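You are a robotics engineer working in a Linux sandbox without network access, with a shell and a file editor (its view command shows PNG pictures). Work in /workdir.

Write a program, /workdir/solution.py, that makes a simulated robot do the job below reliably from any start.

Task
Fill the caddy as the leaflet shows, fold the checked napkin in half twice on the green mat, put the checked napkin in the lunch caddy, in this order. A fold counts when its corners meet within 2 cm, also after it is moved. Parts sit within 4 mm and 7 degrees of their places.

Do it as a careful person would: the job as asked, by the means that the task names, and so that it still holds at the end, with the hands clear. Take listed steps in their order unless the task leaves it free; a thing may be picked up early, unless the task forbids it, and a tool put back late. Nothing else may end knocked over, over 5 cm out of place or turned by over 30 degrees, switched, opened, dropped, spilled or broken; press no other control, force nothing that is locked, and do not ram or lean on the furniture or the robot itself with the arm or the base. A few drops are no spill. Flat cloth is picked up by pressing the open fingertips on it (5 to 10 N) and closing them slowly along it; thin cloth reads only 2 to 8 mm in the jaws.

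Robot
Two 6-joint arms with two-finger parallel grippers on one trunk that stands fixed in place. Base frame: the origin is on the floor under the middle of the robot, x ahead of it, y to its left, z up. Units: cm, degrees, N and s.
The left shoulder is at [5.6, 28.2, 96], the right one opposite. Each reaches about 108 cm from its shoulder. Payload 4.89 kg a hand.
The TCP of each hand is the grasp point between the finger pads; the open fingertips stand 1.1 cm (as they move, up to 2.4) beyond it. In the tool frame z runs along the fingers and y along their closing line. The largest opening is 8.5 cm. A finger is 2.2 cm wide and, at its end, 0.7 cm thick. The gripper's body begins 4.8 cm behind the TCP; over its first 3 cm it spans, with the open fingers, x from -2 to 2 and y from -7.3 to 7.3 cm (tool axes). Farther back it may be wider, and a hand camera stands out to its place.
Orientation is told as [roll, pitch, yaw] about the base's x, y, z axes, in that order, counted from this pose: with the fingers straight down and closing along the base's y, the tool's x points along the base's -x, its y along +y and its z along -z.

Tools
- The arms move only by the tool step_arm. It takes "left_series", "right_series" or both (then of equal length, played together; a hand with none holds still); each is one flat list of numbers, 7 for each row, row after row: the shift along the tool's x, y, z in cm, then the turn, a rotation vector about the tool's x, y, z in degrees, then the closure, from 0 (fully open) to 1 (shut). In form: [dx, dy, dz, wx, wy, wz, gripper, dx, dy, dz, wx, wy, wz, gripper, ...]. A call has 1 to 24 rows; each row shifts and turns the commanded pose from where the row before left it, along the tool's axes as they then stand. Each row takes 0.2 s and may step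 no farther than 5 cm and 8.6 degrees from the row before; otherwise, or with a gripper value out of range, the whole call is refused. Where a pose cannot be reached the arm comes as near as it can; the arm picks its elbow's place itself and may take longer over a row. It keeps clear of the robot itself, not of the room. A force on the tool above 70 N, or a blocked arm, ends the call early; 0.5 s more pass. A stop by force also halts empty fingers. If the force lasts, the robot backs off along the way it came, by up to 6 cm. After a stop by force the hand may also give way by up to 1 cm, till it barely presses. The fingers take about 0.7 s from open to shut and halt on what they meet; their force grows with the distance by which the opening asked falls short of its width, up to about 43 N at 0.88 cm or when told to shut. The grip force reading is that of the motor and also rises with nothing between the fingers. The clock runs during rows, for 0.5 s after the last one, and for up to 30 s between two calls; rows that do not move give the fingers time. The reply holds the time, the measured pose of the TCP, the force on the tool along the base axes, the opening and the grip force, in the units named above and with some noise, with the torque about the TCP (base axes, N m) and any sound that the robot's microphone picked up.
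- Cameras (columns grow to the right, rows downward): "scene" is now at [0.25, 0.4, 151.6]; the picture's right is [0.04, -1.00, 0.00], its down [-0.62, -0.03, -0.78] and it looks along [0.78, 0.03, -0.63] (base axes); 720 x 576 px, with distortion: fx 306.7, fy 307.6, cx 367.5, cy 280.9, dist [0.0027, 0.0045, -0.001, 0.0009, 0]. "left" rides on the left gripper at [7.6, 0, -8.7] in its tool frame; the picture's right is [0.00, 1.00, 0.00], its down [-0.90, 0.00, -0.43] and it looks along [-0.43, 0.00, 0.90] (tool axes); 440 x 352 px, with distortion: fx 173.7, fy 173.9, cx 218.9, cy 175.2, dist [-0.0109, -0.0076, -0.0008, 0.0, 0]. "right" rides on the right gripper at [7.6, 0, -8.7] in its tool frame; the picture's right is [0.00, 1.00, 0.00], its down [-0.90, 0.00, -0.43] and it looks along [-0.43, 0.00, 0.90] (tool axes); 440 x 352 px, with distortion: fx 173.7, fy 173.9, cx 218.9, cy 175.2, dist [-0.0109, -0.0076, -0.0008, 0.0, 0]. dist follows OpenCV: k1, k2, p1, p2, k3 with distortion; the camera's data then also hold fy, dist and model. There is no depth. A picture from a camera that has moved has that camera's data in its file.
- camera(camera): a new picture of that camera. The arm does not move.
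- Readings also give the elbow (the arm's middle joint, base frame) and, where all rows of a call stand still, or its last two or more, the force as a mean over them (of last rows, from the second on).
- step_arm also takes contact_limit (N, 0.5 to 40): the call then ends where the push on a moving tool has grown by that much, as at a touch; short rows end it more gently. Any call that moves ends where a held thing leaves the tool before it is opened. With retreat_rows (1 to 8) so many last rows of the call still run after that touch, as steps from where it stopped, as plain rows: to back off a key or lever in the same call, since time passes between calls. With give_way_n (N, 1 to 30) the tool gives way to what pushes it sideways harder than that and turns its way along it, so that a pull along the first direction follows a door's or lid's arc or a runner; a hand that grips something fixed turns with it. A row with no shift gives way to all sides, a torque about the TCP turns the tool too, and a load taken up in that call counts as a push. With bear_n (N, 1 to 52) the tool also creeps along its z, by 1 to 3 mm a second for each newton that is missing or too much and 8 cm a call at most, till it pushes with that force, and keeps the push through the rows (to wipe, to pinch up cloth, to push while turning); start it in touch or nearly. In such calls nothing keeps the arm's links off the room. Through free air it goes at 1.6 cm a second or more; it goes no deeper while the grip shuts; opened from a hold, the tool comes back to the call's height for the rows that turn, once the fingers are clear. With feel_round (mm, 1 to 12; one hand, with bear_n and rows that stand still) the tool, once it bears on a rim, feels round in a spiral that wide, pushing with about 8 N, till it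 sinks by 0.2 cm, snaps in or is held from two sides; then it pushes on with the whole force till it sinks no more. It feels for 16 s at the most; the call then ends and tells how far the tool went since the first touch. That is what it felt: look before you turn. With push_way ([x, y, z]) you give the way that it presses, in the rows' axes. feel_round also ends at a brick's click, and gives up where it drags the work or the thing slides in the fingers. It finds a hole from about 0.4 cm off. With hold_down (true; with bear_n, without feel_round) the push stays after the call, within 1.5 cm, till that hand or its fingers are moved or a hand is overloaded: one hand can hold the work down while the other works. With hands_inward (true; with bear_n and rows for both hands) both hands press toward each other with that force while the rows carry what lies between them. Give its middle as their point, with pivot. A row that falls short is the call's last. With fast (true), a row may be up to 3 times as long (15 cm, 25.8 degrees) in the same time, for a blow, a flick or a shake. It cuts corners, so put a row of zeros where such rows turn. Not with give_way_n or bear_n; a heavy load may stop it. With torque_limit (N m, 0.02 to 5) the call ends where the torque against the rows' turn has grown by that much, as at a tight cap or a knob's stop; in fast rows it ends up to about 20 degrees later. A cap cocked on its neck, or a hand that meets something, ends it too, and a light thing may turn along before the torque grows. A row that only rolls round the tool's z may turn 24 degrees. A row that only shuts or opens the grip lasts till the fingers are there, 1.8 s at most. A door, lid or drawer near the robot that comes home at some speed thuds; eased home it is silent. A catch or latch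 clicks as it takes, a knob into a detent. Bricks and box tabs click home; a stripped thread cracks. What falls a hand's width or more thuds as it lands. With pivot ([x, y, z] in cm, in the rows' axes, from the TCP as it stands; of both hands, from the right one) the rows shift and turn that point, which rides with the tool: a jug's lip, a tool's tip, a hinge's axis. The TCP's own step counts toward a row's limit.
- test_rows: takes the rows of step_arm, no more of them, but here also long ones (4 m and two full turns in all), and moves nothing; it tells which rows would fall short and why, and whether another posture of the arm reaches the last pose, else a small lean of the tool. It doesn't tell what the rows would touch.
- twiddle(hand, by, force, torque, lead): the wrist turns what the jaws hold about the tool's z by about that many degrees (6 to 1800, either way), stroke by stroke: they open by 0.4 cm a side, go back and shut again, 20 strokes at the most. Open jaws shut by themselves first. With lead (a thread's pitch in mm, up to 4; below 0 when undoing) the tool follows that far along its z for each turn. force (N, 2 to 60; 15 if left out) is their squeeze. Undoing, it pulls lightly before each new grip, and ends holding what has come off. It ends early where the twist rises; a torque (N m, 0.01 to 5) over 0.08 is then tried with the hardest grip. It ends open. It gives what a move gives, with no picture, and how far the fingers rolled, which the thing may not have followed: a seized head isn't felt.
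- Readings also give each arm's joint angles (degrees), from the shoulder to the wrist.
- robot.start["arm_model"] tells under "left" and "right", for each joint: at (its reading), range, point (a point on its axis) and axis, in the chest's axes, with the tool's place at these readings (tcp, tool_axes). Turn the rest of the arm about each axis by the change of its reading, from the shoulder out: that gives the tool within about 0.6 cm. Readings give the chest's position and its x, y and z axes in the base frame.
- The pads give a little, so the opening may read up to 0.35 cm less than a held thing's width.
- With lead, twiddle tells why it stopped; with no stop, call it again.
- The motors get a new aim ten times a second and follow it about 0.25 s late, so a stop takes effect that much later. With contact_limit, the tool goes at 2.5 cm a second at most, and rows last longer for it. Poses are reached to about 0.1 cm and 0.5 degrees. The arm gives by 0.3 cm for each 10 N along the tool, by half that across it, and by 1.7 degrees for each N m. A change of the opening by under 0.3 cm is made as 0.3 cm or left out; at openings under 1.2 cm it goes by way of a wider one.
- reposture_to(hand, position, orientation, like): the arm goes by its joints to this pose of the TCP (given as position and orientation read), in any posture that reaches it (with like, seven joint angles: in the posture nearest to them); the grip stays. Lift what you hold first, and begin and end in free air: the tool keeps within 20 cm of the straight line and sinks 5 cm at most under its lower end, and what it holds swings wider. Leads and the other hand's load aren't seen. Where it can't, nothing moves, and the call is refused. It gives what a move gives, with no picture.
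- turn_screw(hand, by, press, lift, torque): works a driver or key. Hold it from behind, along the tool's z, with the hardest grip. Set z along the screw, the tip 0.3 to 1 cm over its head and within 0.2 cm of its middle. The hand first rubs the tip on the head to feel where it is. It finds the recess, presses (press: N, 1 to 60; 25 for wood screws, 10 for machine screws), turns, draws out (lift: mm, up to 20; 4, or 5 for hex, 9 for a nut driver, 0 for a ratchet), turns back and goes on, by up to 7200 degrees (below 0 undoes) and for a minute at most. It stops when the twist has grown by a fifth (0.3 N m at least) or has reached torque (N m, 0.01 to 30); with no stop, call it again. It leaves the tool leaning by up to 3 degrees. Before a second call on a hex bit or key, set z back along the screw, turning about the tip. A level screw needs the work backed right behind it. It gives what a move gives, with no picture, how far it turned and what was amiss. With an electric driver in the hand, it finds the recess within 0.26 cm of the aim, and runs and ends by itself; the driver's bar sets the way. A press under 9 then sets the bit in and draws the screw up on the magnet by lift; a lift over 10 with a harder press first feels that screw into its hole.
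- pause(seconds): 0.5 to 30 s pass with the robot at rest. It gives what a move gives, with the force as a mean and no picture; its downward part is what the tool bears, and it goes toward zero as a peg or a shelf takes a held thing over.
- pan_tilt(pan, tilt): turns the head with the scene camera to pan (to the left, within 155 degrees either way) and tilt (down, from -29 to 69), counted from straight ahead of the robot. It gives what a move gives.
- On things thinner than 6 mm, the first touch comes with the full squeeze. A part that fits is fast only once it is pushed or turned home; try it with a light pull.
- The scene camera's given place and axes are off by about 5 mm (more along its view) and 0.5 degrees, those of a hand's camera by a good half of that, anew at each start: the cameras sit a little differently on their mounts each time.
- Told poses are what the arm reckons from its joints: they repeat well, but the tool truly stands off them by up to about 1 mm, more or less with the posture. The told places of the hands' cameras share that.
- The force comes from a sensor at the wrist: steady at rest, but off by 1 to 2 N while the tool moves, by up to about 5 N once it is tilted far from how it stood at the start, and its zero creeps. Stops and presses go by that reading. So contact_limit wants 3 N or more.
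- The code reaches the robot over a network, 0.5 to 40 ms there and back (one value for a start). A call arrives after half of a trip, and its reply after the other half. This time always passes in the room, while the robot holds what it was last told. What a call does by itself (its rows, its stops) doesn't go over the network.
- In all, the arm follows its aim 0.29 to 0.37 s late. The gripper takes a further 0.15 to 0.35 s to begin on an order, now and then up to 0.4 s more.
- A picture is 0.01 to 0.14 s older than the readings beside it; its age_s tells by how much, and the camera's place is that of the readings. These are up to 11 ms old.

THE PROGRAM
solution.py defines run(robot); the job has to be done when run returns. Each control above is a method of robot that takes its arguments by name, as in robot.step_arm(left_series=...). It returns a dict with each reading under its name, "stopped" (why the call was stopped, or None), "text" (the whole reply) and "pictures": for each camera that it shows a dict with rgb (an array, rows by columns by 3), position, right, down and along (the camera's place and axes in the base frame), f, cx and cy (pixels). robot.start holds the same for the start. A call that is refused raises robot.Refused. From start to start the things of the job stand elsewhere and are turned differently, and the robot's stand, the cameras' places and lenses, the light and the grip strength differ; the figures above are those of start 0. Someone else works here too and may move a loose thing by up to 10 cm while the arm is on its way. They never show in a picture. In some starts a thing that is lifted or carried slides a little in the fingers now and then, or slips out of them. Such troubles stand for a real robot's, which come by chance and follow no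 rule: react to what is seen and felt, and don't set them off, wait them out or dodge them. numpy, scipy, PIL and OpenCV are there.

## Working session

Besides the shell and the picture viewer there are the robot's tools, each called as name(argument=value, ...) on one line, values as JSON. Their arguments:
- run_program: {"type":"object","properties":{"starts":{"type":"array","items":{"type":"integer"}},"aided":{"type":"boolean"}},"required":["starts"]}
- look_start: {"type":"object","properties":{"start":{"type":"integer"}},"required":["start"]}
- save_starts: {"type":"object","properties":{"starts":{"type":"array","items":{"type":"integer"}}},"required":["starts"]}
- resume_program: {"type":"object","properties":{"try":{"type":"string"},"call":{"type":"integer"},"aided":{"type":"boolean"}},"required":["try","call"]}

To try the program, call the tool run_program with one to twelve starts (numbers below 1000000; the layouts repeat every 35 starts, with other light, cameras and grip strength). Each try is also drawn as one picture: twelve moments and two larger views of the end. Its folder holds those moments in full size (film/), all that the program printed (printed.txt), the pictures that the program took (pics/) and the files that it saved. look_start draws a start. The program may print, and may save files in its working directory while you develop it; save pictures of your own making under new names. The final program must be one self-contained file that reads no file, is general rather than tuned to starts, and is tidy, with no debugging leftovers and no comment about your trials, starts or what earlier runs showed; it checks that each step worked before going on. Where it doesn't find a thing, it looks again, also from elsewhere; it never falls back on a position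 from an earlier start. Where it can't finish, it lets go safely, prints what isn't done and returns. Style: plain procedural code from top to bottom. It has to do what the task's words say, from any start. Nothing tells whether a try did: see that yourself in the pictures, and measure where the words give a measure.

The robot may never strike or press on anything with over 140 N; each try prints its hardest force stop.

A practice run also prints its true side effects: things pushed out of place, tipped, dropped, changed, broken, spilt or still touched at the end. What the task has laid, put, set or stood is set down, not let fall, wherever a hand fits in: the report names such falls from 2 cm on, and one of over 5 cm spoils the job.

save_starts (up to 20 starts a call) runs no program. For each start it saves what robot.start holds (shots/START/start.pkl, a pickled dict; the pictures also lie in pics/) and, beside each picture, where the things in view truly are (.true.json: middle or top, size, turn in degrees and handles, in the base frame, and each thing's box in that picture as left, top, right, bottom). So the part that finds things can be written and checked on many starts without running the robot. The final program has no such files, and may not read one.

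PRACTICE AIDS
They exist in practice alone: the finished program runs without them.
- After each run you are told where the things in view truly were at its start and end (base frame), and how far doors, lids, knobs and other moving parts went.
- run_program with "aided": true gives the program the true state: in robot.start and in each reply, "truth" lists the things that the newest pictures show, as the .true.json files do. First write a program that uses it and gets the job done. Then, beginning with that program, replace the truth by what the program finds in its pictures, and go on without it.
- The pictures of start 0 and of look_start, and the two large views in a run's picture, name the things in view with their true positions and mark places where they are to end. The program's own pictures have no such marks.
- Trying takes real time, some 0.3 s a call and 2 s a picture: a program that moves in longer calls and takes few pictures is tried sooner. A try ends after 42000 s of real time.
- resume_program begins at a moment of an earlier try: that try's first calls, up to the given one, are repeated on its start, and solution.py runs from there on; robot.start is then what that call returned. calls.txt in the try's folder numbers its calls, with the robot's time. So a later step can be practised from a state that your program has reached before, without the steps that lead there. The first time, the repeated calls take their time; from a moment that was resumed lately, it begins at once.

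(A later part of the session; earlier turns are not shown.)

```bash
cd /workdir; cat src/d_fill.py
```

```text
# ---------------------------------------------------------------- filling the caddy

def part_posts(kind, foot, axis):
    """Upright cylinders (x, y, radius, top) that stand for a part."""
    part, slant = PARTS[kind], np.hypot(*axis[:2])
    inset = 0.6 * part['radius'] * slant
    centres = foot + axis * np.linspace(inset, part['height'] - inset, 2 + int(4 * slant))[:, None]
    return [(x, y, part['radius'], z + part['radius'] * slant) for x, y, z in centres]


def posts_of(bodies):
    """Upright cylinders that stand for the caddy and these parts."""
    length, width = CADDY_HALF - 0.4
    wall = [(x, y, RIM) for x in np.arange(-length, BLOCK_FRONT, 1) for y in (-width, width)]
    wall += [(-length, y, RIM) for y in np.arange(-width, width, 1)]
    wall += [(BLOCK_FRONT + 0.5, y, BLOCK_TOP) for y in np.arange(-width, width, 1)]
    block = itertools.product(np.linspace(BLOCK_FRONT + 2, length - 1.6, 4), np.linspace(-9.3, 9.3, 7), [BLOCK_TOP])
    posts = [(x, y, 0.5, top) for x, y, top in on_caddy(wall)] + [(x, y, 2, top) for x, y, top in on_caddy(list(block))]
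    return np.array(posts + [post for body in bodies for post in part_posts(*body)])


def room_for(body, posts):
    """The least gap, seen from above, between a part and posts."""
    own = np.array(part_posts(*body))[:, None]
    return (np.linalg.norm(own[..., :2] - posts[:, :2], axis=2) - own[..., 2] - posts[:, 2]).min()


def look_from(robot, place, tilt, heading):
    """A picture from the right hand at a place in the caddy's frame."""
    travel(robot, 'right', on_caddy(place), hand_axes(tilt, heading + state['caddy'][2]), WIDE)
    return take(robot)


def find_caddy(robot):
    """Look over the table, from one place after another, till the caddy is found."""
    for y in (-13, -35, 10, 30):
        travel(robot, 'right', [74, y, state['table'] + 30], hand_axes(5))
        pic = take(robot)
        rough = spot_caddy(pic)
        if rough is not None:
            state['caddy'] = rough
            if track_caddy(pic, seated_bodies(), (1.5, 1.5, 3)):
                return True
    return False


def learn_camera(robot):
    """Calibrate the right camera on the caddy's holes; gives the pictures taken, or None."""
    views = [((-6, 0, 28), 5, 0), ((6, 0, 20), 18, 0), ((9, -7, 17), 25, -55), ((10, 0, 15), 38, 5), ((8, 6, 17), 25, 70)]
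    for _ in range(3):
        if find_caddy(robot):
            pics = [look_from(robot, *view) for view in views]
            if calibrate(pics) and all(track_caddy(pic, []) for pic in pics[:2]):
                return pics[:1]
    return None


def find_fallen(robot, pics, kind):
    """Look closely wherever a missing part's colour has newly turned up; gives a list of that part, if it is found."""
    known = known_bodies()
    views = [(pic, free_of(pic, known)) for pic in pics]
    for place in suspects(views, state['first views'] or [(pics[0], 0 * pics[0]['free'])], kind):
        close = []
        for way in ((-0.5, 0), (-0.1, 0.55), (-0.1, -0.55)):
            travel(robot, 'right', *viewing_pose('right', place[:2], 26, way), WIDE)
            close.append(take(robot))
        body, worth = fit_anyhow(views_of(close, place, known), kind, place)
        log('CLOSE', kind, place, '->', middle_of(*body), body[2], worth)  #DBG
        if worth > 0.33 and not crowded(body, known):
            return [body]
    return []


def survey(robot, pics=()):
    """Find the parts that are still to be seated, from more and more places."""
    state['loose'] = []
    pics = list(pics) or [look_from(robot, (-6, 0, 28), 5, 0)]
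    if not track_caddy(pics[0], seated_bodies()):
        if not find_caddy(robot):
            return
        pics = [look_from(robot, (-6, 0, 28), 5, 0)]
    rounds = [[((-8, -20, 22), 18, 10), ((-8, 18, 22), 22, 25)],
              [((-16, 24, 20), 15, -10), ((-16, 0, 20), 15, 0), ((-16, -26, 20), 15, 10)],
              [((4, -24, 20), 25, 10), ((4, 22, 20), 35, 20)]]
    for views in rounds:
        pics += [look_from(robot, *view) for view in views]
        state['loose'] += find_standing(pics)
        for kind in lacking(state['loose']):
            state['loose'] += find_fallen(robot, pics, kind)
        if not lacking(state['loose']):
            break
    state['first views'] = state['first views'] or [(pic, free_of(pic, state['loose'])) for pic in pics]
    report_loose()  #DBG


def plan_grasp(index, seat):
    """How much room there is, at best, to pick and to seat a loose part, and the tilt and headings for that."""
    kind, foot, axis = state['loose'][index]
    part, plans = PARTS[kind], [(0.0, None)]
    around_seat = posts_of([body for body in seated_bodies() if np.linalg.norm(body[1][:2] - seat[:2]) > 1])
    around_foot = posts_of(known_bodies(but=index))

    def options(place, tilt, headings, slack, posts):
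        grasp, top = place + UP * part['hold'], np.array([*place[:2], state['table'] + part['hold'] + 11.5])
        return [(clearance(grasp, axes, 2 * part['radius'] + slack, posts), heading)
                for heading in headings for axes in [hand_axes(tilt, heading)]
                if min(spare_reach('right', grasp, axes), spare_reach('right', top, axes)) > 0.8]

    for tilt in (20, 26, 32, 38) if axis[2] == 1 else ():
        seat_room, seat_heading = max(options(seat, tilt, range(-50, 66, 5), 0.9, around_seat), default=(-1, 0),
                                      key=lambda option: min(option[0], 1.2) - 0.002 * abs(option[1] - 10))
        for room, heading in options(foot, tilt, range(-80, 111, 5), 1.8, around_foot):
            worth = min(seat_room, room, 1.2) + 0.2 * min(room, 2) - 0.002 * abs(heading - seat_heading)
            plans.append((worth - 0.008 * (tilt - 20) - 0.1, (index, tilt, heading, seat_heading)))
    return max(plans, key=lambda plan: plan[0])


def still_there(pic, index, span):
    """Where a loose part stands by this picture, or None if it isn't at its place any more."""
    kind, foot, axis = state['loose'][index]
    views = views_of([pic], foot, known_bodies())
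    foot, share = fit_standing(views, kind, foot, span)
    colour = colour_score(views, kind, foot, axis)
    log('there', kind, foot - state['loose'][index][1], share, colour)  #DBG
    return foot if share > 0.35 and colour > 0.12 and share + colour > 0.7 else None


def others_moved(pic, index):
    """Whether a part near the one to be picked has left the place where the picture should show it."""
    for kind, foot, axis in state['loose']:
        if 1 < np.linalg.norm(foot - state['loose'][index][1]) < 18:
            views = views_of([pic], foot, known_bodies())
            pixels = project(pic, np.vstack([ring(foot, axis, height, PARTS[kind]['radius'], np.arange(6))
                                             for height in np.linspace(0, PARTS[kind]['height'], 5)]))
            oblique = np.linalg.norm(foot[:2] - pic['position'][:2]) > 9
            if oblique and pick(views[0][1], pixels).mean() > 0.9 and colour_score(views, kind, foot, axis) < 0.15:
                log('OTHER MOVED', kind, foot)  #DBG
                return True
    return False


def holding(kind):
    return reading('right', 'grip_width') > 2 * PARTS[kind]['radius'] - 0.55 and reading('right', 'gripper_force') > 5


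def pick_up(robot, index, axes):
    """Grasp a loose part; gives its foot and axis in the tool's frame, or None if it wasn't there to grasp."""
    kind, foot, _ = state['loose'][index]
    part = PARTS[kind]
    travel(robot, 'right', [*foot[:2], state['table'] + part['hold'] + 10.5], axes, 2 * part['radius'] + 1.8)
    pic = take(robot)
    foot = still_there(pic, index, 0.8)
    if foot is None or others_moved(pic, index):
        return None
    for _ in range(2):
        state['loose'][index] = (kind, foot, UP)
        if move(robot, {'right': [(foot + UP * part['hold'], axes)]}, step=1.0, contact_limit=10):
            return None
        foot = still_there(take(robot), index, 0.5)
        if foot is None:
            return None
        if np.linalg.norm(foot + UP * part['hold'] - measured('right')[0]) < 0.35:
            break
    set_jaws(robot, ['right'], [2 * part['radius'] - 0.7])
    log('grip', reading('right', 'grip_width'), reading('right', 'gripper_force'))  #DBG
    if not holding(kind):
        set_jaws(robot, ['right'], [2 * part['radius'] + 1.8])
        return None
    del state['loose'][index]
    position, axes = measured('right')
    return (axes.T @ (foot - position)) * [1, 0, 1], axes.T @ UP


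def lean_of(grasp):
    """How far the fingers lean while they hold upright a part that has this foot and axis in the tool's frame."""
    return np.degrees(np.arctan2(-grasp[1][0], -grasp[1][2]))


def carrying_pose(grasp, foot, heading):
    """The hand's pose that holds a part upright at foot."""
    axes = hand_axes(lean_of(grasp), heading)
    return foot - axes @ grasp[0], axes


def held_pose(grasp):
    position, axes = measured('right')
    return position + axes @ grasp[0], axes @ grasp[1]


def carry(robot, kind, grasp, goal, heading):
    """Lift the held part and bring it over goal by the way that lets it stay lowest; False if it was lost."""
    foot = held_pose(grasp)[0]
    start = np.array([*foot[:2], bearing(np.cross(measured('right')[1][:, 1], UP))])
    end = np.array([*goal[:2], heading])
    posts = posts_of(known_bodies())
    bends = on_caddy([(x, y, 0) for x in (-13, -6, 1) for y in (-16, -8, 0, 8, 16)])
    best = (np.inf, None, None)
    for bend in [(start + end) / 2] + [np.array([x, y, (start[2] + heading) / 2]) for x, y, _ in bends]:
        way = np.vstack([np.linspace(start, bend, 10), np.linspace(bend, end, 10)])
        gaps = np.linalg.norm(way[:, None, :2] - posts[:, :2], axis=2).min(0) - posts[:, 2] - PARTS[kind]['radius']
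        height = max(posts[gaps < 1.5, 3].max(initial=0) + 2.6, goal[2] + 1.5, foot[2])
        toll = 0.04 * np.linalg.norm(np.diff(way[:, :2], axis=0), axis=1).sum()
        while height + toll < best[0]:
            if all(clearance(*carrying_pose(grasp, np.array([x, y, height]), turn), state['width']['right'] + 0.7, posts) > 1
                   for x, y, turn in way):
                best = (height + toll, height, bend)
            height += 0.5
    route = [carrying_pose(grasp, np.array([x, y, best[1]]), turn) for x, y, turn in (start, best[2], end)]
    log('carry', kind, 'height', best[1] - state['table'], 'bend', best[2])  #DBG
    lost = move(robot, {'right': route[:1]}, step=1.5, rest=0) or move(robot, {'right': route[1:]}, step=2.5, rest=2)
    return not lost and holding(kind)


def lower(robot, grasp, goal, heading, depth):
    """Lower the held part toward goal, the last depth by touch; gives how far short of goal it stopped."""
    over = carrying_pose(grasp, goal + UP * (depth + 0.6), heading)
    move(robot, {'right': [over]}, step=1.5, contact_limit=6)
    if np.linalg.norm(measured('right')[0] - over[0]) < 0.5:
        if np.linalg.norm((measured('right')[0] - over[0])[:2]) > 0.06:
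            move(robot, {'right': [over]}, rest=0)
        move(robot, {'right': [carrying_pose(grasp, goal - UP * 0.5, heading)]}, step=0.25, rest=0, contact_limit=5)
    return held_pose(grasp)[0][2] - goal[2]


def release(robot, kind):
    set_jaws(robot, ['right'], [2 * PARTS[kind]['radius'] + 0.9])
    position, axes = measured('right')
    move(robot, {'right': [within_reach('right', [*position[:2], state['table'] + 17], axes)]}, step=2.5, rest=2)


def can_stand(kind, grasp):
    """Whether a part held like this can be stood upright without the hand meeting the mat."""
    position, axes = carrying_pose(grasp, np.zeros(3), 0)
    return abs(lean_of(grasp)) < 64 and position[2] > underside(axes, 2 * PARTS[kind]['radius']) + 0.5


def plan_rest(kind, grasp):
    """The roomiest pose in which to let go of a held part: upright, or else lying so that it can be stood up next."""
    radius, posts, plans = PARTS[kind]['radius'], posts_of(known_bodies()), []
    spots = on_caddy([(x, y, 0) for x in range(-13, 1, 3) for y in (-22, -19, -16, -4, 0, 4, *range(16, 32, 3))])
    side, upright = np.sign(lean_of(grasp)), can_stand(kind, grasp)
    for spot, heading in itertools.product(spots + UP * resting_height(spots)[:, None], range(-110, 151, 10)):
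        if upright:
            poses = [carrying_pose(grasp, spot, heading)]
        else:
            axes = hand_axes(lean_of(grasp) - 90 * side, heading)
            poses = [(spot + UP * radius - axes @ middle_of(kind, *grasp), axes),
                     (spot + UP * (radius + 0.8), hand_axes(-40 * side, heading))]
        room = room_for((kind, poses[0][0] + poses[0][1] @ grasp[0], poses[0][1] @ grasp[1]), posts)
        for position, axes in poses:
            room = min(room, clearance(position, axes, 2 * radius + 1.8, posts),
                       spare_reach('right', position, axes), spare_reach('right', position + UP * 12, axes))
        plans.append((min(room, 2.5) + 0.3 * resting_height(spot) - 0.002 * abs(heading - 20), poses[0]))
    log('rest', kind, 'upright', upright, 'lean', lean_of(grasp), *[(w, p[0], bearing(np.cross(p[1][:, 1], UP))) for w, p in [max(plans, key=lambda plan: plan[0])]])  #DBG
    return max(plans, key=lambda plan: plan[0])[1]


def set_aside(robot, kind, grasp):
    """Set the held part down on a free place."""
    position, axes = plan_rest(kind, grasp)
    here, here_axes = measured('right')
    high = state['table'] + 17
    headings = [(bearing(np.cross(some[:, 1], UP)) + 160) % 360 - 160 for some in (here_axes, axes)]
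    route = [([*here[:2], high], here_axes), ([*(here + position)[:2] / 2, high], hand_axes(0, np.mean(headings))),
             ([*position[:2], high], axes), (position + UP * 7, axes)]
    log('SET ASIDE', kind, position)  #DBG
    move(robot, {'right': [within_reach('right', *pose) for pose in route]}, step=2.0)
    if holding(kind) and not move(robot, {'right': [(position + UP * 1.2, axes)]}, step=1.0, contact_limit=6):
        move(robot, {'right': [(position - UP * 1.2, axes)]}, step=0.25, rest=0, contact_limit=4)
    note(robot, 'set down')  #DBG
    release(robot, kind)


def plan_lift(body, posts):
    """The pose and opening that grasp a fallen part across its axis, if possible so that it can be stood up; or None."""
    kind, foot, axis = body
    part, plans = PARTS[kind], [(-np.inf, None)]
    across, floor = 2 * part['radius'], state['table'] + resting_height(middle_of(*body))
    headings = [heading for heading in range(-110, 151, 4) if abs(hand_axes(0, heading)[:, 1] @ axis) < 0.036]
    for heading, tilt, roll in itertools.product(headings, range(-45, 46, 5), range(-24, 25, 8)):
        axes = turned(axis, roll) @ hand_axes(tilt, heading)
        upward = unit(UP - axes[:, 1] * axes[2, 1])
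        for along, width in itertools.product((0.3, 1.5, -1.2), (across + 1.8, across + 0.9)):
            aim = middle_of(*body) + axis * along
            back = max(floor + 0.25 + max(underside(axes, width), underside(axes, across)) - aim[2], 0) / -axes[2, 2]
            position = aim - back * axes[:, 2]
            grasp = (axes.T @ (foot - position), axes.T @ axis)
            nearest = (grasp[0] + grasp[1] * [[0], [part['height']]])[:, 2].min() - part['radius'] * abs(grasp[1][0])
            if back > tip_depth(across) - 0.5 or nearest < -4.4 or spare_reach('right', position, axes) < 0.8:
                continue
            room = min(clearance(position + upward * rise, axes, width, posts) for rise in (0, 4))
            if room > 0.15 and spare_reach('right', position + upward * 12, axes) > 0.8:
                worth = min(room, 0.7) + 0.6 * can_stand(kind, grasp) + 0.2 * width - 0.01 * abs(roll)
                plans.append((worth - 0.1 * abs(along) - 0.002 * abs(tilt), (position, axes, width)))
    return max(plans, key=lambda plan: plan[0])[1]


def lift_fallen(robot, index, position, axes, width):
    """Grasp a fallen part and set it down on a free place."""
    kind, foot, axis = state['loose'].pop(index)
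    log('LIFT', kind, position, 'heading', bearing(np.cross(axes[:, 1], UP)), 'z', axes[:, 2], 'y', axes[:, 1], width)  #DBG
    travel(robot, 'right', position + 12 * unit(UP - axes[:, 1] * axes[2, 1]), axes, width)
    move(robot, {'right': [(position, axes)]}, step=1.0, contact_limit=8)
    note(robot, 'at it'); peek(robot, 'right')  #DBG
    if np.linalg.norm(measured('right')[0] - position) < 0.6:
        set_jaws(robot, ['right'], [2 * PARTS[kind]['radius'] - 0.7])
    if not holding(kind):
        return release(robot, kind)
    position, axes = measured('right')
    held_axis = unit(axes.T @ axis * [1, 0, 1])
    held_middle = axes.T @ (middle_of(kind, foot, axis) - position) * [1, 0, 1]
    set_aside(robot, kind, (held_middle - held_axis * PARTS[kind]['height'] / 2, held_axis))


def roll_clear(robot, body, posts):
    """Roll a lying part under the shut fingertips to where it can be grasped; False if there is no such place."""
    kind, foot, axis = body
    top = middle_of(*body) + UP * PARTS[kind]['radius']
    axes = hand_axes(0, (bearing(axis) + 160) % 180 - 70)
    position = tip_pose(top, axes)[0]
    if abs(axis[2]) > 0.2 or clearance(position, axes, 0, posts) < 0 or spare_reach('right', position, axes) < 1:
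        return False
    for way in (axes[:, 0], -axes[:, 0]):
        rolled = (kind, foot + 2.2 * way, axis)
        if room_for((kind, foot + way, axis), posts) > 0 and room_for(rolled, posts) > 0 and plan_lift(rolled, posts):
            log('ROLL', kind, way)  #DBG
            travel(robot, 'right', position + UP * 11, axes, 0)
            for start in (position, position + 1.1 * way):
                move(robot, {'right': [(start + UP * 1.0, axes)]}, step=1.0, contact_limit=6)
                shift(robot, ['right'], UP * -1.5, step=0.2, rest=0, contact_limit=3)
                shift(robot, ['right'], 2.2 * way, step=0.25, rest=2, bear_n=4)
                note(robot, 'rolled'); peek(robot, 'right')  #DBG
                shift(robot, ['right'], UP * 1.0, step=0.5)
            return True
    return False


def clear_up(robot, kind):
    """Make a part of this kind fit to be picked: stand it up or move it, or else do that to one of its neighbours."""
    middles = [middle_of(*body) for body in state['loose']]
    wanted = [middle for middle, body in zip(middles, state['loose']) if body[0] == kind]
    distances = [min((np.linalg.norm(middle - other) for other in wanted), default=0) for middle in middles]
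    for index in np.argsort(distances)[:4]:
        body, posts = state['loose'][index], posts_of(known_bodies(but=index))
        if body[2][2] < 1:
            plan = plan_lift(body, posts)
            if plan is not None:
                return lift_fallen(robot, index, *plan)
            if roll_clear(robot, body, posts):
                return None
        elif wanted:
            plan = plan_grasp(index, on_caddy([-6, 0, FLOOR]))[1]
            if plan is not None:
                grasp = pick_up(robot, index, hand_axes(*plan[1:3]))
                return grasp and set_aside(robot, body[0], grasp)
    return None


def insert(robot, grasp, heading, kind, hole, level):
    """Put the held part in its place; True once it has gone all the way down and has been let go."""
    depth = depth_of(level)
    ahead = turned(UP, heading)[:, 0]
    if not carry(robot, kind, grasp, seat_of(hole, level) + UP * (depth + 1.0), heading):
        return False
    for nudge, margin in ((0, 0.2), (0, 0.05), (0.2, 1), (-0.2, 1), (0.4, 1), (-0.4, 1)):
        pic = take(robot)
        pose = fit_held(pic, kind, *held_pose(grasp), margin)
        if not track_caddy(pic, seated_bodies() + [(kind, *pose)]):
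            break
        position, axes = measured('right')
        grasp = (axes.T @ (pose[0] - position), axes.T @ pose[1])
        seat = seat_of(hole, level) + nudge * ahead
        if spare_reach('right', *carrying_pose(grasp, seat + UP * (depth + 1.5), heading)) < 0.3:
            break
        short = lower(robot, grasp, seat, heading, depth)
        log('lowered', kind, 'short', short, reading('right', 'force'), reading('right', 'grip_width'))  #DBG
        if short < 0.4 * depth + 0.1 or not holding(kind):
            release(robot, kind)
            return True
        shift(robot, ['right'], UP * 1.5, step=1.0, rest=2)
    if holding(kind):
        set_aside(robot, kind, grasp)
    return False


def sits_right(pic, kind, hole, level):
    """Whether the picture shows a part at its place in the caddy."""
    seat = seat_of(hole, level)
    foot, share = fit_standing(views_of([pic], seat, seated_bodies()), kind, seat, 0.2, depth_of(level))
    height, radius, colour = PARTS[kind]['patches'][-1]
    top = ring(seat, UP, height, radius, np.linspace(-0.7, 0.7, 7), pic['position'] - seat)
    coloured = pick(pic['colours'][colour], project(pic, top)).mean()
    log('sits', kind, foot - seat, share, coloured)  #DBG
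    return share > 0.38 and coloured > 0.1 and np.linalg.norm(foot - seat) < 0.45


def seat_part(robot, kind, hole, level):
    """Pick a part of this kind and put it in its place; True once it is seen to sit there."""
    for _ in range(9):
        plans = [plan_grasp(index, seat_of(hole, level)) for index, body in enumerate(state['loose']) if body[0] == kind]
        plan = max(plans, key=lambda option: option[0], default=(0, None))[1]
        log('PLAN', kind, plan and (state['loose'][plan[0]][1], plan[1:]))  #DBG
        grasp = None
        if plan is None:
            clear_up(robot, kind)
        else:
            index, tilt, heading, seat_heading = plan
            grasp = pick_up(robot, index, hand_axes(tilt, heading))
        if grasp and insert(robot, grasp, seat_heading, kind, hole, level) and sits_right(take(robot), kind, hole, level):
            return True
        robot.pause(seconds=2)
        log('RETRY', kind)  #DBG
        survey(robot)
        elsewhere = [body for body in state['loose'] if np.linalg.norm((middle_of(*body) - seat_of(hole, level))[:2]) > 1.5]
        if kind in lacking(elsewhere) and sits_right(look_from(robot, (*HOLES[hole][:2], 18), 25, 10), kind, hole, level):
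            state['loose'] = elsewhere
            return True
    return False


def fill_caddy(robot):
    """Seat the parts in the leaflet's order; True if all of them sit."""
    pics = learn_camera(robot)
    if pics is None:
        return False
    survey(robot, pics)
    while state['seated'] < len(LEAFLET) and seat_part(robot, *LEAFLET[state['seated']]):
        state['seated'] += 1
    return state['seated'] == len(LEAFLET)
```

```bash
cd /workdir; cat src/e_napkin.py src/z_run.py
```

```text
# ---------------------------------------------------------------- seeing the napkin

def from_above(pic, image, grid):
    """An image of the picture's size, resampled on a level grid; zero where the picture shows nothing."""
    pixels = project(pic, grid).astype(np.float32)
    return cv2.remap(np.asarray(image * pic['free'], np.float32), pixels[..., 0], pixels[..., 1], cv2.INTER_LINEAR)


def cloth_border(pic, low, high, height=0.15):
    """The border of the checked cloth within a stretch of the mat: its points, and which are in free view; or None."""
    pitch = 0.15
    grid = table_grid(low, high, pitch, height)
    red, white = (from_above(pic, pic['colours'][name], grid) for name in ('red', 'grey'))
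    mask = (red + white * cv2.dilate((red > 0.5).astype(np.uint8), np.ones((25, 25))) > 0.5).astype(np.uint8)
    brush = cv2.getStructuringElement(cv2.MORPH_ELLIPSE, (5, 5))
    mask = cv2.morphologyEx(cv2.morphologyEx(mask, cv2.MORPH_CLOSE, brush), cv2.MORPH_OPEN, brush)
    labels = cv2.connectedComponents(mask)[1]
    redness = np.bincount(labels.ravel(), (red * mask).ravel())
    if redness.max() * pitch ** 2 < 15:
        return None
    patch = (labels == redness.argmax()).astype(np.uint8)
    columns, rows = max(cv2.findContours(patch, cv2.RETR_EXTERNAL, cv2.CHAIN_APPROX_NONE)[0], key=len)[:, 0].T
    in_view = cv2.erode(from_above(pic, 1, grid), np.ones((7, 7)))[rows, columns] > 0.99
    return grid[rows, columns, :2].astype(np.float32), in_view


def napkin_in(pic):
    """The outline of the napkin on the mat, with its corners counter-clockwise from the near right one; or None."""
    border = cloth_border(pic, (state['edge'] + 0.6, caddy_side() - 8), state['caddy'][:2] + [42, 72])
    if border is None:
        return None
    points, in_view = border
    corners = cv2.boxPoints(cv2.minAreaRect(points)).astype(float)
    corners = corners[np.argsort([bearing(corner - corners.mean(0)) for corner in corners])]
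    for reach in (2.0, 1.0, 0.5):
        lines = []
        for first, second in zip(corners, np.roll(corners, -1, 0)):
            along, length = unit(second - first), np.linalg.norm(second - first)
            ahead, aside = (points - first) @ along, (points - first) @ [along[1], -along[0]]
            near = in_view & (np.abs(aside) < reach) & (ahead > 1) & (ahead < length - 1)
            if near.sum() > 25:
                along, first = cv2.fitLine(points[near], cv2.DIST_L1, 0, 0.01, 0.01).reshape(2, 2)
            lines.append([along[1], -along[0], along[1] * first[0] - along[0] * first[1]])
        lines = np.array(lines)
        corners = np.array([np.linalg.lstsq(lines[[k - 1, k], :2], lines[[k - 1, k], 2], rcond=None)[0] for k in range(4)])
    stray = [abs(cv2.pointPolygonTest(corners.astype(np.float32), point.tolist(), True)) for point in points[in_view]]
    return dict(corners=corners, seen=in_view.mean(), stray=np.percentile(stray + [0], 97),
                overhangs=np.sum(points[:, 0] < state['edge'] + 0.9) > 30)


def size_of(corners):
    """How deep and how wide an outline is."""
    return np.linalg.norm(np.roll(corners, -1, 0) - corners, axis=1).reshape(2, 2).mean(0)


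def corners_if(napkin, depth, width):
    """The corners, with those beyond the table's edge, if the napkin lies flat and has this size; or None."""
    if napkin is None or napkin['stray'] > 1.5:
        return None
    corners = napkin['corners'].copy()
    if napkin['overhangs'] and size_of(corners)[0] < depth:
        corners[[0, 3]] = corners[[1, 2]] - depth * unit(corners[1] + corners[2] - corners[0] - corners[3])
    return corners if np.abs(size_of(corners) - [depth, width]).max() < 1.8 else None


def lies_there(pic, corners):
    """Whether the picture shows the napkin's checks inside each side of an outline that it has a good view of."""
    inward = np.array([unit(corners.mean(0) - corner) for corner in corners])
    sides = np.hstack([np.linspace(inner, np.roll(inner, -1, 0), 30, axis=1)
                       for inner in (corners + 1.8 * inward, corners + 3.9 * inward)])
    points = np.dstack([sides, np.full(sides.shape[:2], state['table'] + 0.2)])
    pixels, rays = project(pic, points), pic['position'] - points
    seen = pick(pic['free'], pixels) * (rays[..., 2] > 0.35 * np.linalg.norm(rays, axis=-1))
    red = (pick(pic['colours']['red'], pixels) * seen).sum(1)
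    log('lies there', red / np.maximum(seen.sum(1), 1), seen.sum(1))  #DBG
    return bool(np.all((seen.sum(1) < 20) | (red > 0.15 * seen.sum(1))))


def far_corner(pic, expected):
    """The far right corner of the cloth on the mat, looked for near a place; that place if it doesn't show."""
    border = cloth_border(pic, expected - [7, 3], expected + [9, 12], 0.0)
    if border is None:
        return expected
    x, y = border[0][border[1]].T
    far, right = (x > x.max() - 1) & (y < y.min() + 7), (y < y.min() + 1) & (x > x.max() - 5)
    log('far corner', np.median(x[far]), np.median(y[right]), far.sum(), right.sum())  #DBG
    return np.array([np.median(x[far]), np.median(y[right])]) if far.sum() > 25 and right.sum() > 15 else expected


def caddy_side():
    """How far to the left the caddy reaches."""
    return on_caddy([(x * CADDY_HALF[0], CADDY_HALF[1], 0) for x in (-1, 1)])[:, 1].max()


def stand_by(robot, hand):
    """Take an empty hand up and out of the other one's way and view."""
    place, heading = ((-14, 62, 22), -60) if hand == 'left' else ((-20, -6, 22), 50)
    travel(robot, hand, on_caddy(place), hand_axes(0, heading), WIDE)


def look_at_napkin(robot, hand, spot, distance=38.0):
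    """The napkin's outline, looked for at a spot and then around it till it is wholly in view; or None."""
    stand_by(robot, 'left' if hand == 'right' else 'right')
    napkin = None
    for offset in ((0, 0), (0, 0), (-10, -15), (5, 15), (0, 0)):
        aim = napkin['corners'].mean(0) if napkin else spot + offset
        travel(robot, hand, *viewing_pose(hand, aim, distance), WIDE)
        napkin = napkin_in(take(robot, hand))
        log('napkin', napkin and [size_of(napkin['corners'])] + [napkin[key] for key in ('seen', 'stray', 'overhangs')], napkin and napkin['corners'].round(1).tolist())  #DBG
        if napkin and napkin['seen'] > 0.85:
            break
        distance += 4
    return napkin


# ---------------------------------------------------------------- handling the napkin

def tip_pose(tip, axes, width=0.0):
    """The hand's pose that has the middle of its fingertips at a place."""
    return np.asarray(tip, float) - axes[:, 2] * tip_depth(width), axes


def leaning(hand, lean):
    """Tool axes with the fingers closing ahead, pointing ahead by lean and a little toward the other hand."""
    return turned([0, 1, 0], -lean) @ hand_axes(8, -90 if hand == 'left' else 90)


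def find_table_edge(robot):
    """See where the mat begins, left of the caddy, and feel for the table's edge before it; True once found."""
    y = caddy_side() + 5
    travel(robot, 'right', *viewing_pose('right', np.array([state['caddy'][0] - 18, y + 6]), 36), WIDE)
    pic = take(robot)
    grid = table_grid((state['caddy'][0] - 40, y), (state['caddy'][0], y + 14), 0.2)
    green = from_above(pic, pic['colours']['mat'], grid).sum(1) / np.maximum(from_above(pic, 1, grid).sum(1), 10)
    mat_edge = grid[np.argmax(gaussian_filter1d(green, 2) > 0.5), 0, 0]
    axes = turned([0, 1, 0], -65) @ hand_axes(0, 90)
    travel(robot, 'right', *tip_pose([mat_edge - 8, y, state['table'] + 12], axes), 0)
    move(robot, {'right': [tip_pose([mat_edge - 4, y, state['table'] - 1.2], axes)]}, step=1.0, contact_limit=8)
    touched = shift(robot, ['right'], [5, 0, 0], step=0.2, rest=0, contact_limit=4)
    state['edge'] = (measured('right')[0] + axes[:, 2] * tip_depth(0))[0]
    log('mat edge', mat_edge, 'table edge', state['edge'], state['caddy'][0] - 22.3)  #DBG
    shift(robot, ['right'], [-4, 0, 0])
    return touched is not None and -3.5 < state['edge'] - mat_edge < 0.5


def drag(robot, corners, stations):
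    """Press the left fingertips on the cloth at the first station (x, y, heading) and slide it through the others."""
    for tilt in (0, 10, 20, 30):
        poses = [tip_pose([x, y, state['table'] + 1.0], hand_axes(tilt, heading), WIDE) for x, y, heading in stations]
        if spare_reach('left', poses[0][0] + UP * 9, poses[0][1]) > 1:
            break
    stand_by(robot, 'right')
    travel(robot, 'left', poses[0][0] + UP * 9, poses[0][1], WIDE, 10)
    if not lies_there(take(robot, 'left'), corners):
        return
    move(robot, {'left': poses[:1]}, step=2.0)
    shift(robot, ['left'], UP * -1.8, step=0.25, rest=0, contact_limit=4)
    set_jaws(robot, ['left'], [WIDE] * 3, bear_n=8)
    log('pressed', reading('left', 'position'), reading('left', 'force'))  #DBG
    for position, axes in poses[1:]:
        move(robot, {'left': [([*position[:2], measured('left')[0][2]], axes)]}, step=1.5, bear_n=8)
    shift(robot, ['left'], UP * 6, step=2.0, rest=0)


def bring_to_edge(robot, corners, quarters):
    """Turn the napkin clockwise by quarters and slide it till its near side hangs over; gives its corners, or None."""
    size = np.maximum(np.round(size_of(corners) / (NAPKIN / 2)), 1) * NAPKIN / 2
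    depth, width = np.roll(size, quarters)
    radius = np.hypot(depth, width) / 2
    goal = np.array([state['edge'] - OVERHANG + depth / 2, caddy_side() + 10 + width / 3])
    for _ in range(5):
        centre = corners.mean(0)
        skew = bearing(corners[1] + corners[2] - corners[0] - corners[3])
        if not quarters and abs(centre[0] - goal[0]) + abs(np.radians(skew)) * width / 2 < 0.65 and abs(centre[1] - goal[1]) < 1.5:
            return corners
        if quarters:
            pivot = (state['edge'] + radius + 1, caddy_side() + radius + 3.5)
            headings = np.linspace(90 * quarters - 90, -90, 3)
            stations = [(*centre, headings[0] + skew), *[(*pivot, heading) for heading in headings], (*goal, -90)]
        else:
            back = depth / 4 * np.clip((centre[0] - goal[0]) / 5, 0, 1)
            stations = [(*centre - back * turned(UP, skew)[:2, 0], skew), (*goal - [back, 0], 0)]
        drag(robot, corners, stations)
        napkin = look_at_napkin(robot, 'right', goal)
        if napkin and napkin['overhangs']:
            quarters = 0
        corners = corners_if(napkin, *(size if quarters else (depth, width)))
        if corners is None:
            break
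    return None


def sweep(robot, spots, stations, **options):
    """Take both hands' fingertips through stations (ahead of their spots, height, lean); True if they hold cloth."""
    move(robot, {hand: [tip_pose([spot[0] + ahead, spot[1], state['table'] + height], leaning(hand, lean))
                        for ahead, height, lean in stations] for hand, spot in spots.items()}, **options)
    return all(reading(hand, 'grip_width') > 0.06 for hand in HANDS)


def scooping(hand, spot, ahead, height, width):
    """The pose and opening that have a hand's lower fingertip so far ahead of its spot and so high over the mat."""
    axes = leaning(hand, 52)
    lower = np.array([spot[0] + ahead, spot[1], state['table'] + height])
    return (*tip_pose(lower + axes[:, 1] * np.sign(axes[2, 1]) * width / 2, axes, width), width)


def put_back(robot, spots, stations=()):
    """Lay what the hands still hold back at the table's edge, and draw the fingers out from under it."""
    log('PUT BACK', [reading(hand, 'grip_width') for hand in HANDS]); peek(robot)  #DBG
    for station in (*stations, (-2, 4, 50), (0, 0.3, 52)):
        sweep(robot, spots, [station], step=1.2)
    stations = [*np.linspace((0, 0, 1.5), (0, -2, 5), 5), *np.linspace((0, -2, 5), (-5, -2, 5), 4)]
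    for _ in range(2):
        if not play(robot, {hand: [scooping(hand, spots[hand], *station) for station in stations] for hand in HANDS}):
            break
    shift(robot, HANDS, UP * 12)


def take_edge(robot, corners):
    """Take the overhanging side by its faces, near both corners; gives the fingertips' spots, or None."""
    bite = state['edge'] - 0.45 - corners[[0, 3], 0].max()
    spots = {'right': corners[0] + [bite, INSET], 'left': corners[3] + [bite, -INSET]}
    for hand in ('right', 'left'):
        travel(robot, hand, *scooping(hand, spots[hand], -3, 6, 6), 10)
    if not lies_there(take(robot), corners):
        return None
    for leg in ([(-3, -1.3)], [(-1.8, -2.6), (0, -2.6)]):
        move(robot, {hand: [scooping(hand, spots[hand], *place, 6)[:2] for place in leg] for hand in HANDS}, step=1.2)
    peek(robot, 'right')  #DBG
    stations = [*np.linspace((0, -2.6, 6), (0, 0, 4), 5), *np.linspace((0, 0, 4), (0, 0, 1.4), 5), *[(0, 0, 0)] * 4]
    play(robot, {hand: [scooping(hand, spots[hand], *station) for station in stations] for hand in HANDS})
    note(robot, 'taken')  #DBG
    if sweep(robot, spots, [(0, 3, 50)], step=1.2, rest=0):
        return spots
    put_back(robot, spots)
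    return None


def halve(robot, corners, thickness):
    """Lift the overhanging side and lay it on the far one, which stays on the mat."""
    spots = take_edge(robot, corners)
    if spots is None:
        return
    bite = spots['right'][0] - corners[0][0] + 0.35
    hang = NAPKIN / 2 - bite
    if not sweep(robot, spots, [(-1.5, hang, 25)], step=1.2, rest=2):
        return put_back(robot, spots)
    note(robot, 'lifted')  #DBG
    corner = far_corner(take(robot), corners[1] - [9.5, 0])
    ends = {hand: corner + spot - spots['right'] + [-bite, INSET - 0.2] for hand, spot in spots.items()}
    if not sweep(robot, ends, [(-hang, hang, 15), (-5, 5.5, 0)], step=1.2, rest=2):
        return put_back(robot, spots, [(2, hang, 20)])
    note(robot, 'over')  #DBG
    drift = far_corner(take(robot), corner) - corner
    ends = {hand: end + drift for hand, end in ends.items()}
    for lean in (-12, -8, -4, 0, 4):
        if spare_reach('right', *tip_pose([*ends['right'], state['table']], leaning('right', lean))) > 0.8:
            break
    log('lean', lean, 'bite', bite)  #DBG
    sweep(robot, ends, [(0, 0.6 + thickness, lean)], step=1.0)
    note(robot, 'down')  #DBG
    set_jaws(robot, HANDS, [1.8, 1.8])
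    note(robot, 'open')  #DBG
    sweep(robot, ends, [(1.5, 3 + thickness, lean + 4), (2.5, 8, lean + 10)], step=1.0)
    note(robot, 'FOLDED')  #DBG


def fold_napkin(robot):
    """Fold the napkin in half twice; gives its corners then, or None."""
    napkin = look_at_napkin(robot, 'left', state['caddy'][:2] + [10, 38])
    half = NAPKIN / 2
    for _ in range(6):
        for size, quarters, thickness in (((NAPKIN, NAPKIN), 0, 0.4), ((half, NAPKIN), 1, 0.8), ((NAPKIN, half), 0, 0.8)):
            corners = corners_if(napkin, *size)
            if corners is not None:
                break
        else:
            return None
        corners = bring_to_edge(robot, corners, quarters)
        if corners is not None:
            halve(robot, corners, thickness)
        napkin = look_at_napkin(robot, 'right', np.array([state['edge'] + 12, caddy_side() + 18]), 34)
        corners = corners_if(napkin, half, half)
        if corners is not None and not napkin['overhangs']:
            return corners
    return None


def lay_in_tray(robot, corners):
    """Take the folded napkin by its overhanging side, let it hang, and lay it in the tray from the far end."""
    spots = take_edge(robot, corners)
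    if spots is None:
        return
    hang = NAPKIN / 2 - OVERHANG
    held = sweep(robot, spots, [(2.5, hang + RIM + 2, 20)], step=1.2, rest=2)
    note(robot, 'lifted')  #DBG
    track_caddy(take(robot), seated_bodies())
    middle = np.mean(list(spots.values()), axis=0)
    ends = {hand: on_caddy([-10.8, spot[1] - middle[1], 0])[:2] for hand, spot in spots.items()}
    held = held and sweep(robot, ends, [(hang, hang + RIM + 2, 20)], step=2.0, rest=2)
    note(robot, 'over')  #DBG
    sweep(robot, ends, [(hang, hang + FLOOR + 0.6, 20), (hang - 4, hang + FLOOR - 2, 22), (0, FLOOR + 1.3, 23)], step=1.2)
    note(robot, 'down')  #DBG
    set_jaws(robot, HANDS, [1.5, 1.5])
    sweep(robot, ends, [(-1.8, FLOOR + 3.2, 18), (-2.5, 10, 15)], step=1.0)
    note(robot, 'STOWED')  #DBG


def napkin_in_tray(robot):
    """Whether the napkin is seen to lie flat in the caddy's tray."""
    stand_by(robot, 'left')
    travel(robot, 'right', *viewing_pose('right', on_caddy([-6, 0, 0])[:2], 30), WIDE)
    pic = take(robot)
    track_caddy(pic, seated_bodies())
    tray = on_caddy([(x, y, 0) for x in (1 - CADDY_HALF[0], BLOCK_FRONT) for y in (1 - CADDY_HALF[1], CADDY_HALF[1] - 1)])[:, :2]
    border = cloth_border(pic, tray.min(0), tray.max(0), FLOOR + 1.2)
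    log('in tray', border and cv2.contourArea(border[0]))  #DBG
    return border is not None and cv2.contourArea(border[0]) > 0.75 * (NAPKIN / 2) ** 2


def stow_napkin(robot, corners):
    """Put the folded napkin in the caddy, held by the side where all its layers end; True once it lies there."""
    quarters = 2
    for _ in range(3):
        corners = bring_to_edge(robot, corners, quarters)
        if corners is None:
            break
        lay_in_tray(robot, corners)
        if napkin_in_tray(robot):
            return True
        corners, quarters = corners_if(look_at_napkin(robot, 'right', corners.mean(0)), NAPKIN / 2, NAPKIN / 2), 0
        if corners is None:
            break
    return False


# ---------------------------------------------------------------- the job

def do_job(robot):
    """Take the steps in their order; gives what is left undone."""
    move(robot, {'left': [([58, 50, 104], hand_axes())]})
    if not fill_caddy(robot):
        return 'filling the caddy, folding the napkin and putting it in the caddy'
    corners = fold_napkin(robot) if find_table_edge(robot) else None
    if corners is None:
        return 'folding the napkin and putting it in the caddy'
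    if not stow_napkin(robot, corners):
        return 'putting the napkin in the caddy'
    return None


def run(robot):
    state.update({'reply': robot.start, 'width': {hand: WIDE for hand in HANDS}, 'mount': np.zeros(6), 'table': 74.0,
                  'mat colour': np.array([120, 145, 105], np.float32), 'seated': 0, 'loose': [], 'first views': []})
    undone = do_job(robot)
    print(f'Not done: {undone}.' if undone else 'Done.')
```

```bash
cd /workdir; cat dev/xt3.py dev/xd.py dev/hooks.py dev/rl.sh dev/t26.py dev/harness.py; cat dev/t18.py | head -50
```

```text
def do_job(robot):
    move(robot, {'left': [([58, 50, 104], hand_axes())]})
    pics = learn_camera(robot)
    survey(robot, pics)
    rng = np.random.default_rng(seed_of(robot))
    places = []
    spots = [(-13, -7), (-12, 6), (-6, 0), (0, -7), (1, 7)]
    kinds = list(rng.permutation(['pepper', 'dill', 'salt', 'matches', rng.choice(['cup', 'oil'])]))
    for kind, xy in zip(kinds[::-1], spots[::-1]):
        spot = on_caddy([*xy, FLOOR])
        plan = max([plan_grasp(i, spot) for i, b in enumerate(state['loose']) if b[0] == kind], key=lambda o: o[0])[1]
        grasp = plan and pick_up(robot, plan[0], hand_axes(*plan[1:3]))
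        if grasp and carry(robot, kind, grasp, spot, plan[3]):
            lower(robot, grasp, spot, plan[3], 1.0)
            release(robot, kind)
            state['loose'].append((kind, spot, UP))
            places.append((kind, spot))
    log('DATA')
    for view in [((-6, 0, 28), 5, 0), ((-8, -20, 22), 18, 10), ((-8, 18, 22), 22, 25), ((-16, 24, 20), 15, -10), ((-16, 0, 20), 15, 0), ((-16, -26, 20), 15, 10)]:
        look_from(robot, *view)
    for kind, place in places:
        for way in ((-0.5, 0), (-0.1, 0.55), (-0.1, -0.55)):
            travel(robot, 'right', *viewing_pose('right', place[:2], 26, way), WIDE)
            take(robot)
        log('CLOSE', kind, place + UP * 1.6, '->', middle_of(kind, place, UP), UP, 0.0)
        travel(robot, 'right', [*place[:2], state['table'] + PARTS[kind]['hold'] + 10.5], hand_axes(20, 10), 2 * PARTS[kind]['radius'] + 1.8)
        index = [i for i, b in enumerate(state['loose']) if b[1] is place][0]
        still_there(take(robot), index, 0.8)
    return None


def peek(robot, cam='scene'):
    robot.camera(camera=cam)
def note(robot, tag):
    tips = [(measured(h)[0] + measured(h)[1][:, 2] * tip_depth(max(reading(h, 'grip_width'), 0))).round(1) for h in HANDS]
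    log(tag, 'w', [reading(h, 'grip_width') for h in HANDS], tips); peek(robot)


# ---- development hooks
import pickle as _pickle, time as _time
np.set_printoptions(precision=2, suppress=True, linewidth=200)
_KIND = {'enamel cup': 'cup', 'oil bottle': 'oil', 'salt shaker': 'salt', 'pepper shaker': 'pepper', 'dill shaker': 'dill', 'match safe': 'matches'}
_dev = {'calls': 0, 'truth': [], 'file': None}
def _fmt(a):
    if isinstance(a, (float, np.floating)): return f'{a:.2f}'
    if isinstance(a, (tuple, list)): return '(' + ' '.join(_fmt(b) for b in a) + ')'
    return str(a)
def log(*a):
    with open('log.txt', 'a') as f: f.write(f"{_dev['calls']:3d} {state['reply'].get('time_s', 0):6.1f} " + ' '.join(_fmt(b) for b in a) + '\n')
def report_loose():
    log('LOOSE', [(k, f[:2], a[2]) for k, f, a in state['loose']])
class _Proxy:
    def __init__(s, robot): s.r = robot; s.start = robot.start; s.Refused = robot.Refused
    def __getattr__(s, name):
        def call(**k):
            _dev['calls'] += 1
            r = getattr(s.r, name)(**k)
            if name == 'camera':
                tr = r.get('truth'); tr = (tr['things'] if isinstance(tr, dict) else tr) or []
                _dev['truth'] = tr
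                _pickle.dump({'pic': r['pictures'][k['camera']], 'cam': k['camera'], 'truth': tr, 'state': {a: b for a, b in state.items() if a not in ('reply', 'first views')},
                              'r': {a: b for a, b in state['reply'].items() if a not in ('pictures', 'truth')}}, open(f"c{_dev['calls']:03d}.pkl", 'wb'))
                for t in tr:
                    if t['name'] in _KIND and 'centre' in t and k['camera'] == 'right':
                        p, A = measured('right'); d = np.array(t['centre']) - p
                        if np.linalg.norm(d) < 5.5 or t['tilt'] > 2: log('   true', _KIND[t['name']], t['centre'], 'rel', d, 'tilt', t['tilt'], 'yaw', t['yaw'])
                    if t['name'] == 'checked napkin' and state['seated'] == 9:
                        c = np.array(t['own_corners']); dd = lambda i, j: float(np.linalg.norm(c[i] - c[j]))
                        log('   true napkin', t['own_corners'], 'top', t['top_z'], 'open', t['lies_open'], 'pairs', dd(0, 3), dd(1, 2), 'all', max(dd(i, j) for i in range(4) for j in range(4)))
            else:
                heard = [l for l in r.get('text', '').split('\n') if 'thud' in l or 'click' in l or 'sound' in l]
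                if heard: log('HEARD', heard)
            return r
        return call
_run = run
def run(robot):
    t = _time.time()
    try: _run(_Proxy(robot))
    finally: log('END real', _time.time() - t)
#!/bin/bash
for d in "$@"; do echo "== $d"; sed -n '/DATA/,$p' $d/log.txt | grep -E 'suspect|CLOSE|LIFT|ROLL|rest |STOP|STRAYED|HEARD|at it|set down' | cut -c1-170; done
exec(open('/workdir/dev/harness.py').read())
import re,os
def closes(run):
    out=[]
    fs=sorted(glob.glob(f'{run}/c*.pkl'))
    for l in open(f'{run}/log.txt'):
        w=l.split()
        if w[2]=='CLOSE':
            n=int(w[0]); v=np.array(re.findall(r'-?\d+\.\d*',l[12:]),float)
            out.append((run,n,w[3],v[:3],v[3:6],v[6:9],v[9],[f for f in fs if int(f[-7:-4])<=n][-3:]))
    return out
if __name__=='__main__':
    ims=[]
    for a in sys.argv[1:]:
        run,n=a.split(':')
        c=[c for c in closes('runs/'+run) if c[1]==int(n)][0]
        row=[]
        for f in c[7]:
            p=loadc(f); x,y=project(p,c[3]).astype(int)
            body=(c[2],c[4]-c[5]*PARTS[c[2]]['height']/2,c[5])
            for k,im in enumerate((p['rgb'],labels(p))):
                im=im*np.where(views_of([p],c[3],known_bodies())[0][1],1,0.6)[...,None]
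                im=np.pad(im,((60,60),(60,60),(0,0)))[y+5:y+115,x+5:x+115]; im=cv2.resize(im.astype(np.float32),None,fx=2,fy=2,interpolation=cv2.INTER_CUBIC)
                if k==0:
                    for q in project(p,part_outline(p,*body)[0]): cv2.circle(im,tuple(((q-[x-55,y-55])*2+.5).astype(int).tolist()),1,(255,0,255),-1)
                ims.append(im)
    save(ims,6)
"""Load the sources with a fake robot that replays saved pictures."""
import pickle,glob,numpy as np,sys,time,cv2
np.set_printoptions(precision=2,suppress=True,linewidth=170)
VERB=[False]
def log(*a):
    if VERB[0]: print(*a)
for f in sorted(glob.glob('/workdir/src/[a-z]_*.py')): exec(compile(open(f).read(),f,'exec'))
class Fake:
    def __init__(s,d): s.d=d
    def camera(s,camera): return {'pictures':{camera:s.d['pic']}}
def load(f,cam='right'):
    d=pickle.load(open(f,'rb')); state['reply']=d['r']; p=take(Fake(d),d.get('cam',cam))
    tr=d.get('truth'); p['truth']=(tr['things'] if isinstance(tr,dict) else tr) or []; p['r']=d['r']; p['d']=d
    return p
def reset(): state.update(mount=np.zeros(6),table=74.0,caddy=None); state['mat colour']=np.array([120,140,100.],np.float32)
KIND={'enamel cup':'cup','oil bottle':'oil','salt shaker':'salt','pepper shaker':'pepper','dill shaker':'dill','match safe':'matches'}
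PAL={'mat':(60,140,60),'blue':(0,0,255),'black':(0,0,0),'green':(0,255,0),'grey':(200,200,200),'yellow':(255,255,0),'orange':(255,128,0),'red':(255,0,0),'wood':(160,120,70)}
def labels(p): return sum(p['colours'][k][...,None]*np.array(PAL[k]) for k in PAL)
def save(ims,cols,out='/workdir/dev/a.png',flip=True):
    ims=[np.clip(i,0,255).astype(np.uint8)[::-1,::-1] if flip else np.clip(i,0,255).astype(np.uint8) for i in ims]
    while len(ims)%cols: ims.append(ims[0]*0)
    cv2.imwrite(out,np.vstack([np.hstack(ims[i:i+cols]) for i in range(0,len(ims),cols)])[...,::-1])
def report_loose(): log('LOOSE',[(k,f[:2].round(2)) for k,f,a in state['loose']])
def truth_parts(p): return [(KIND[t['name']],np.array(t['centre'])-UP*PARTS[KIND[t['name']]]['height']/2) for t in p['truth'] if t['name'] in KIND and 'centre' in t]
def loadc(f):
    d=pickle.load(open(f,'rb')); state.update(d['state']); return load(f)
exec(open('/workdir/dev/harness.py').read())
import os
def datafiles(run):
    n=[int(l.split()[0]) for l in open(f'{run}/log.txt') if 'DATA' in l][0]
    return [f for f in sorted(glob.glob(f'{run}/c*.pkl')) if int(os.path.basename(f)[1:4])>n]
def truths(pics):
    out=[]
    for p in pics[::-1]:
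        for t in p['truth']:
            if t['name'] in KIND and 'centre' in t and not any(np.linalg.norm(np.subtract(t['centre'],c))<2 and k==KIND[t['name']] for k,c,_ in out):
                out.append((KIND[t['name']],np.array(t['centre']),t['tilt']))
    return out
if __name__=='__main__':
  for run in sys.argv[2:]:
    fs=datafiles(run) if 'start43' not in run or '026' not in run else sorted(glob.glob(run+'/c0[45]*.pkl'))[:8]
    pics=[loadc(f) for f in fs[:int(sys.argv[1])]]
    print('==',run, state['seated'])
    tr=truths(pics)
    wanted=[k for k,_,_ in LEAFLET[state['seated']:]]
    VERB[0]=True; log=lambda *a: (print(*a) if a[0]=='  cand' and (a[3][2]<1 or a[4]<0.5) else None)
    t=time.time(); found=find_parts(pics,wanted,seated_bodies(),0.25); 
    print('time',time.time()-t)
    for k,c,tilt in tr:
        best=min([(np.linalg.norm(f+a*PARTS[k]['height']/2-c),f,a) for n,f,a in found if n==k],key=lambda x:x[0],default=None)
        if tilt>3 or best is None or best[0]>0.3: print('  true',k,c,tilt,'->',best and (round(best[0],2),round(np.degrees(np.arccos(best[2][2]))),round(bearing(best[2]))))
```

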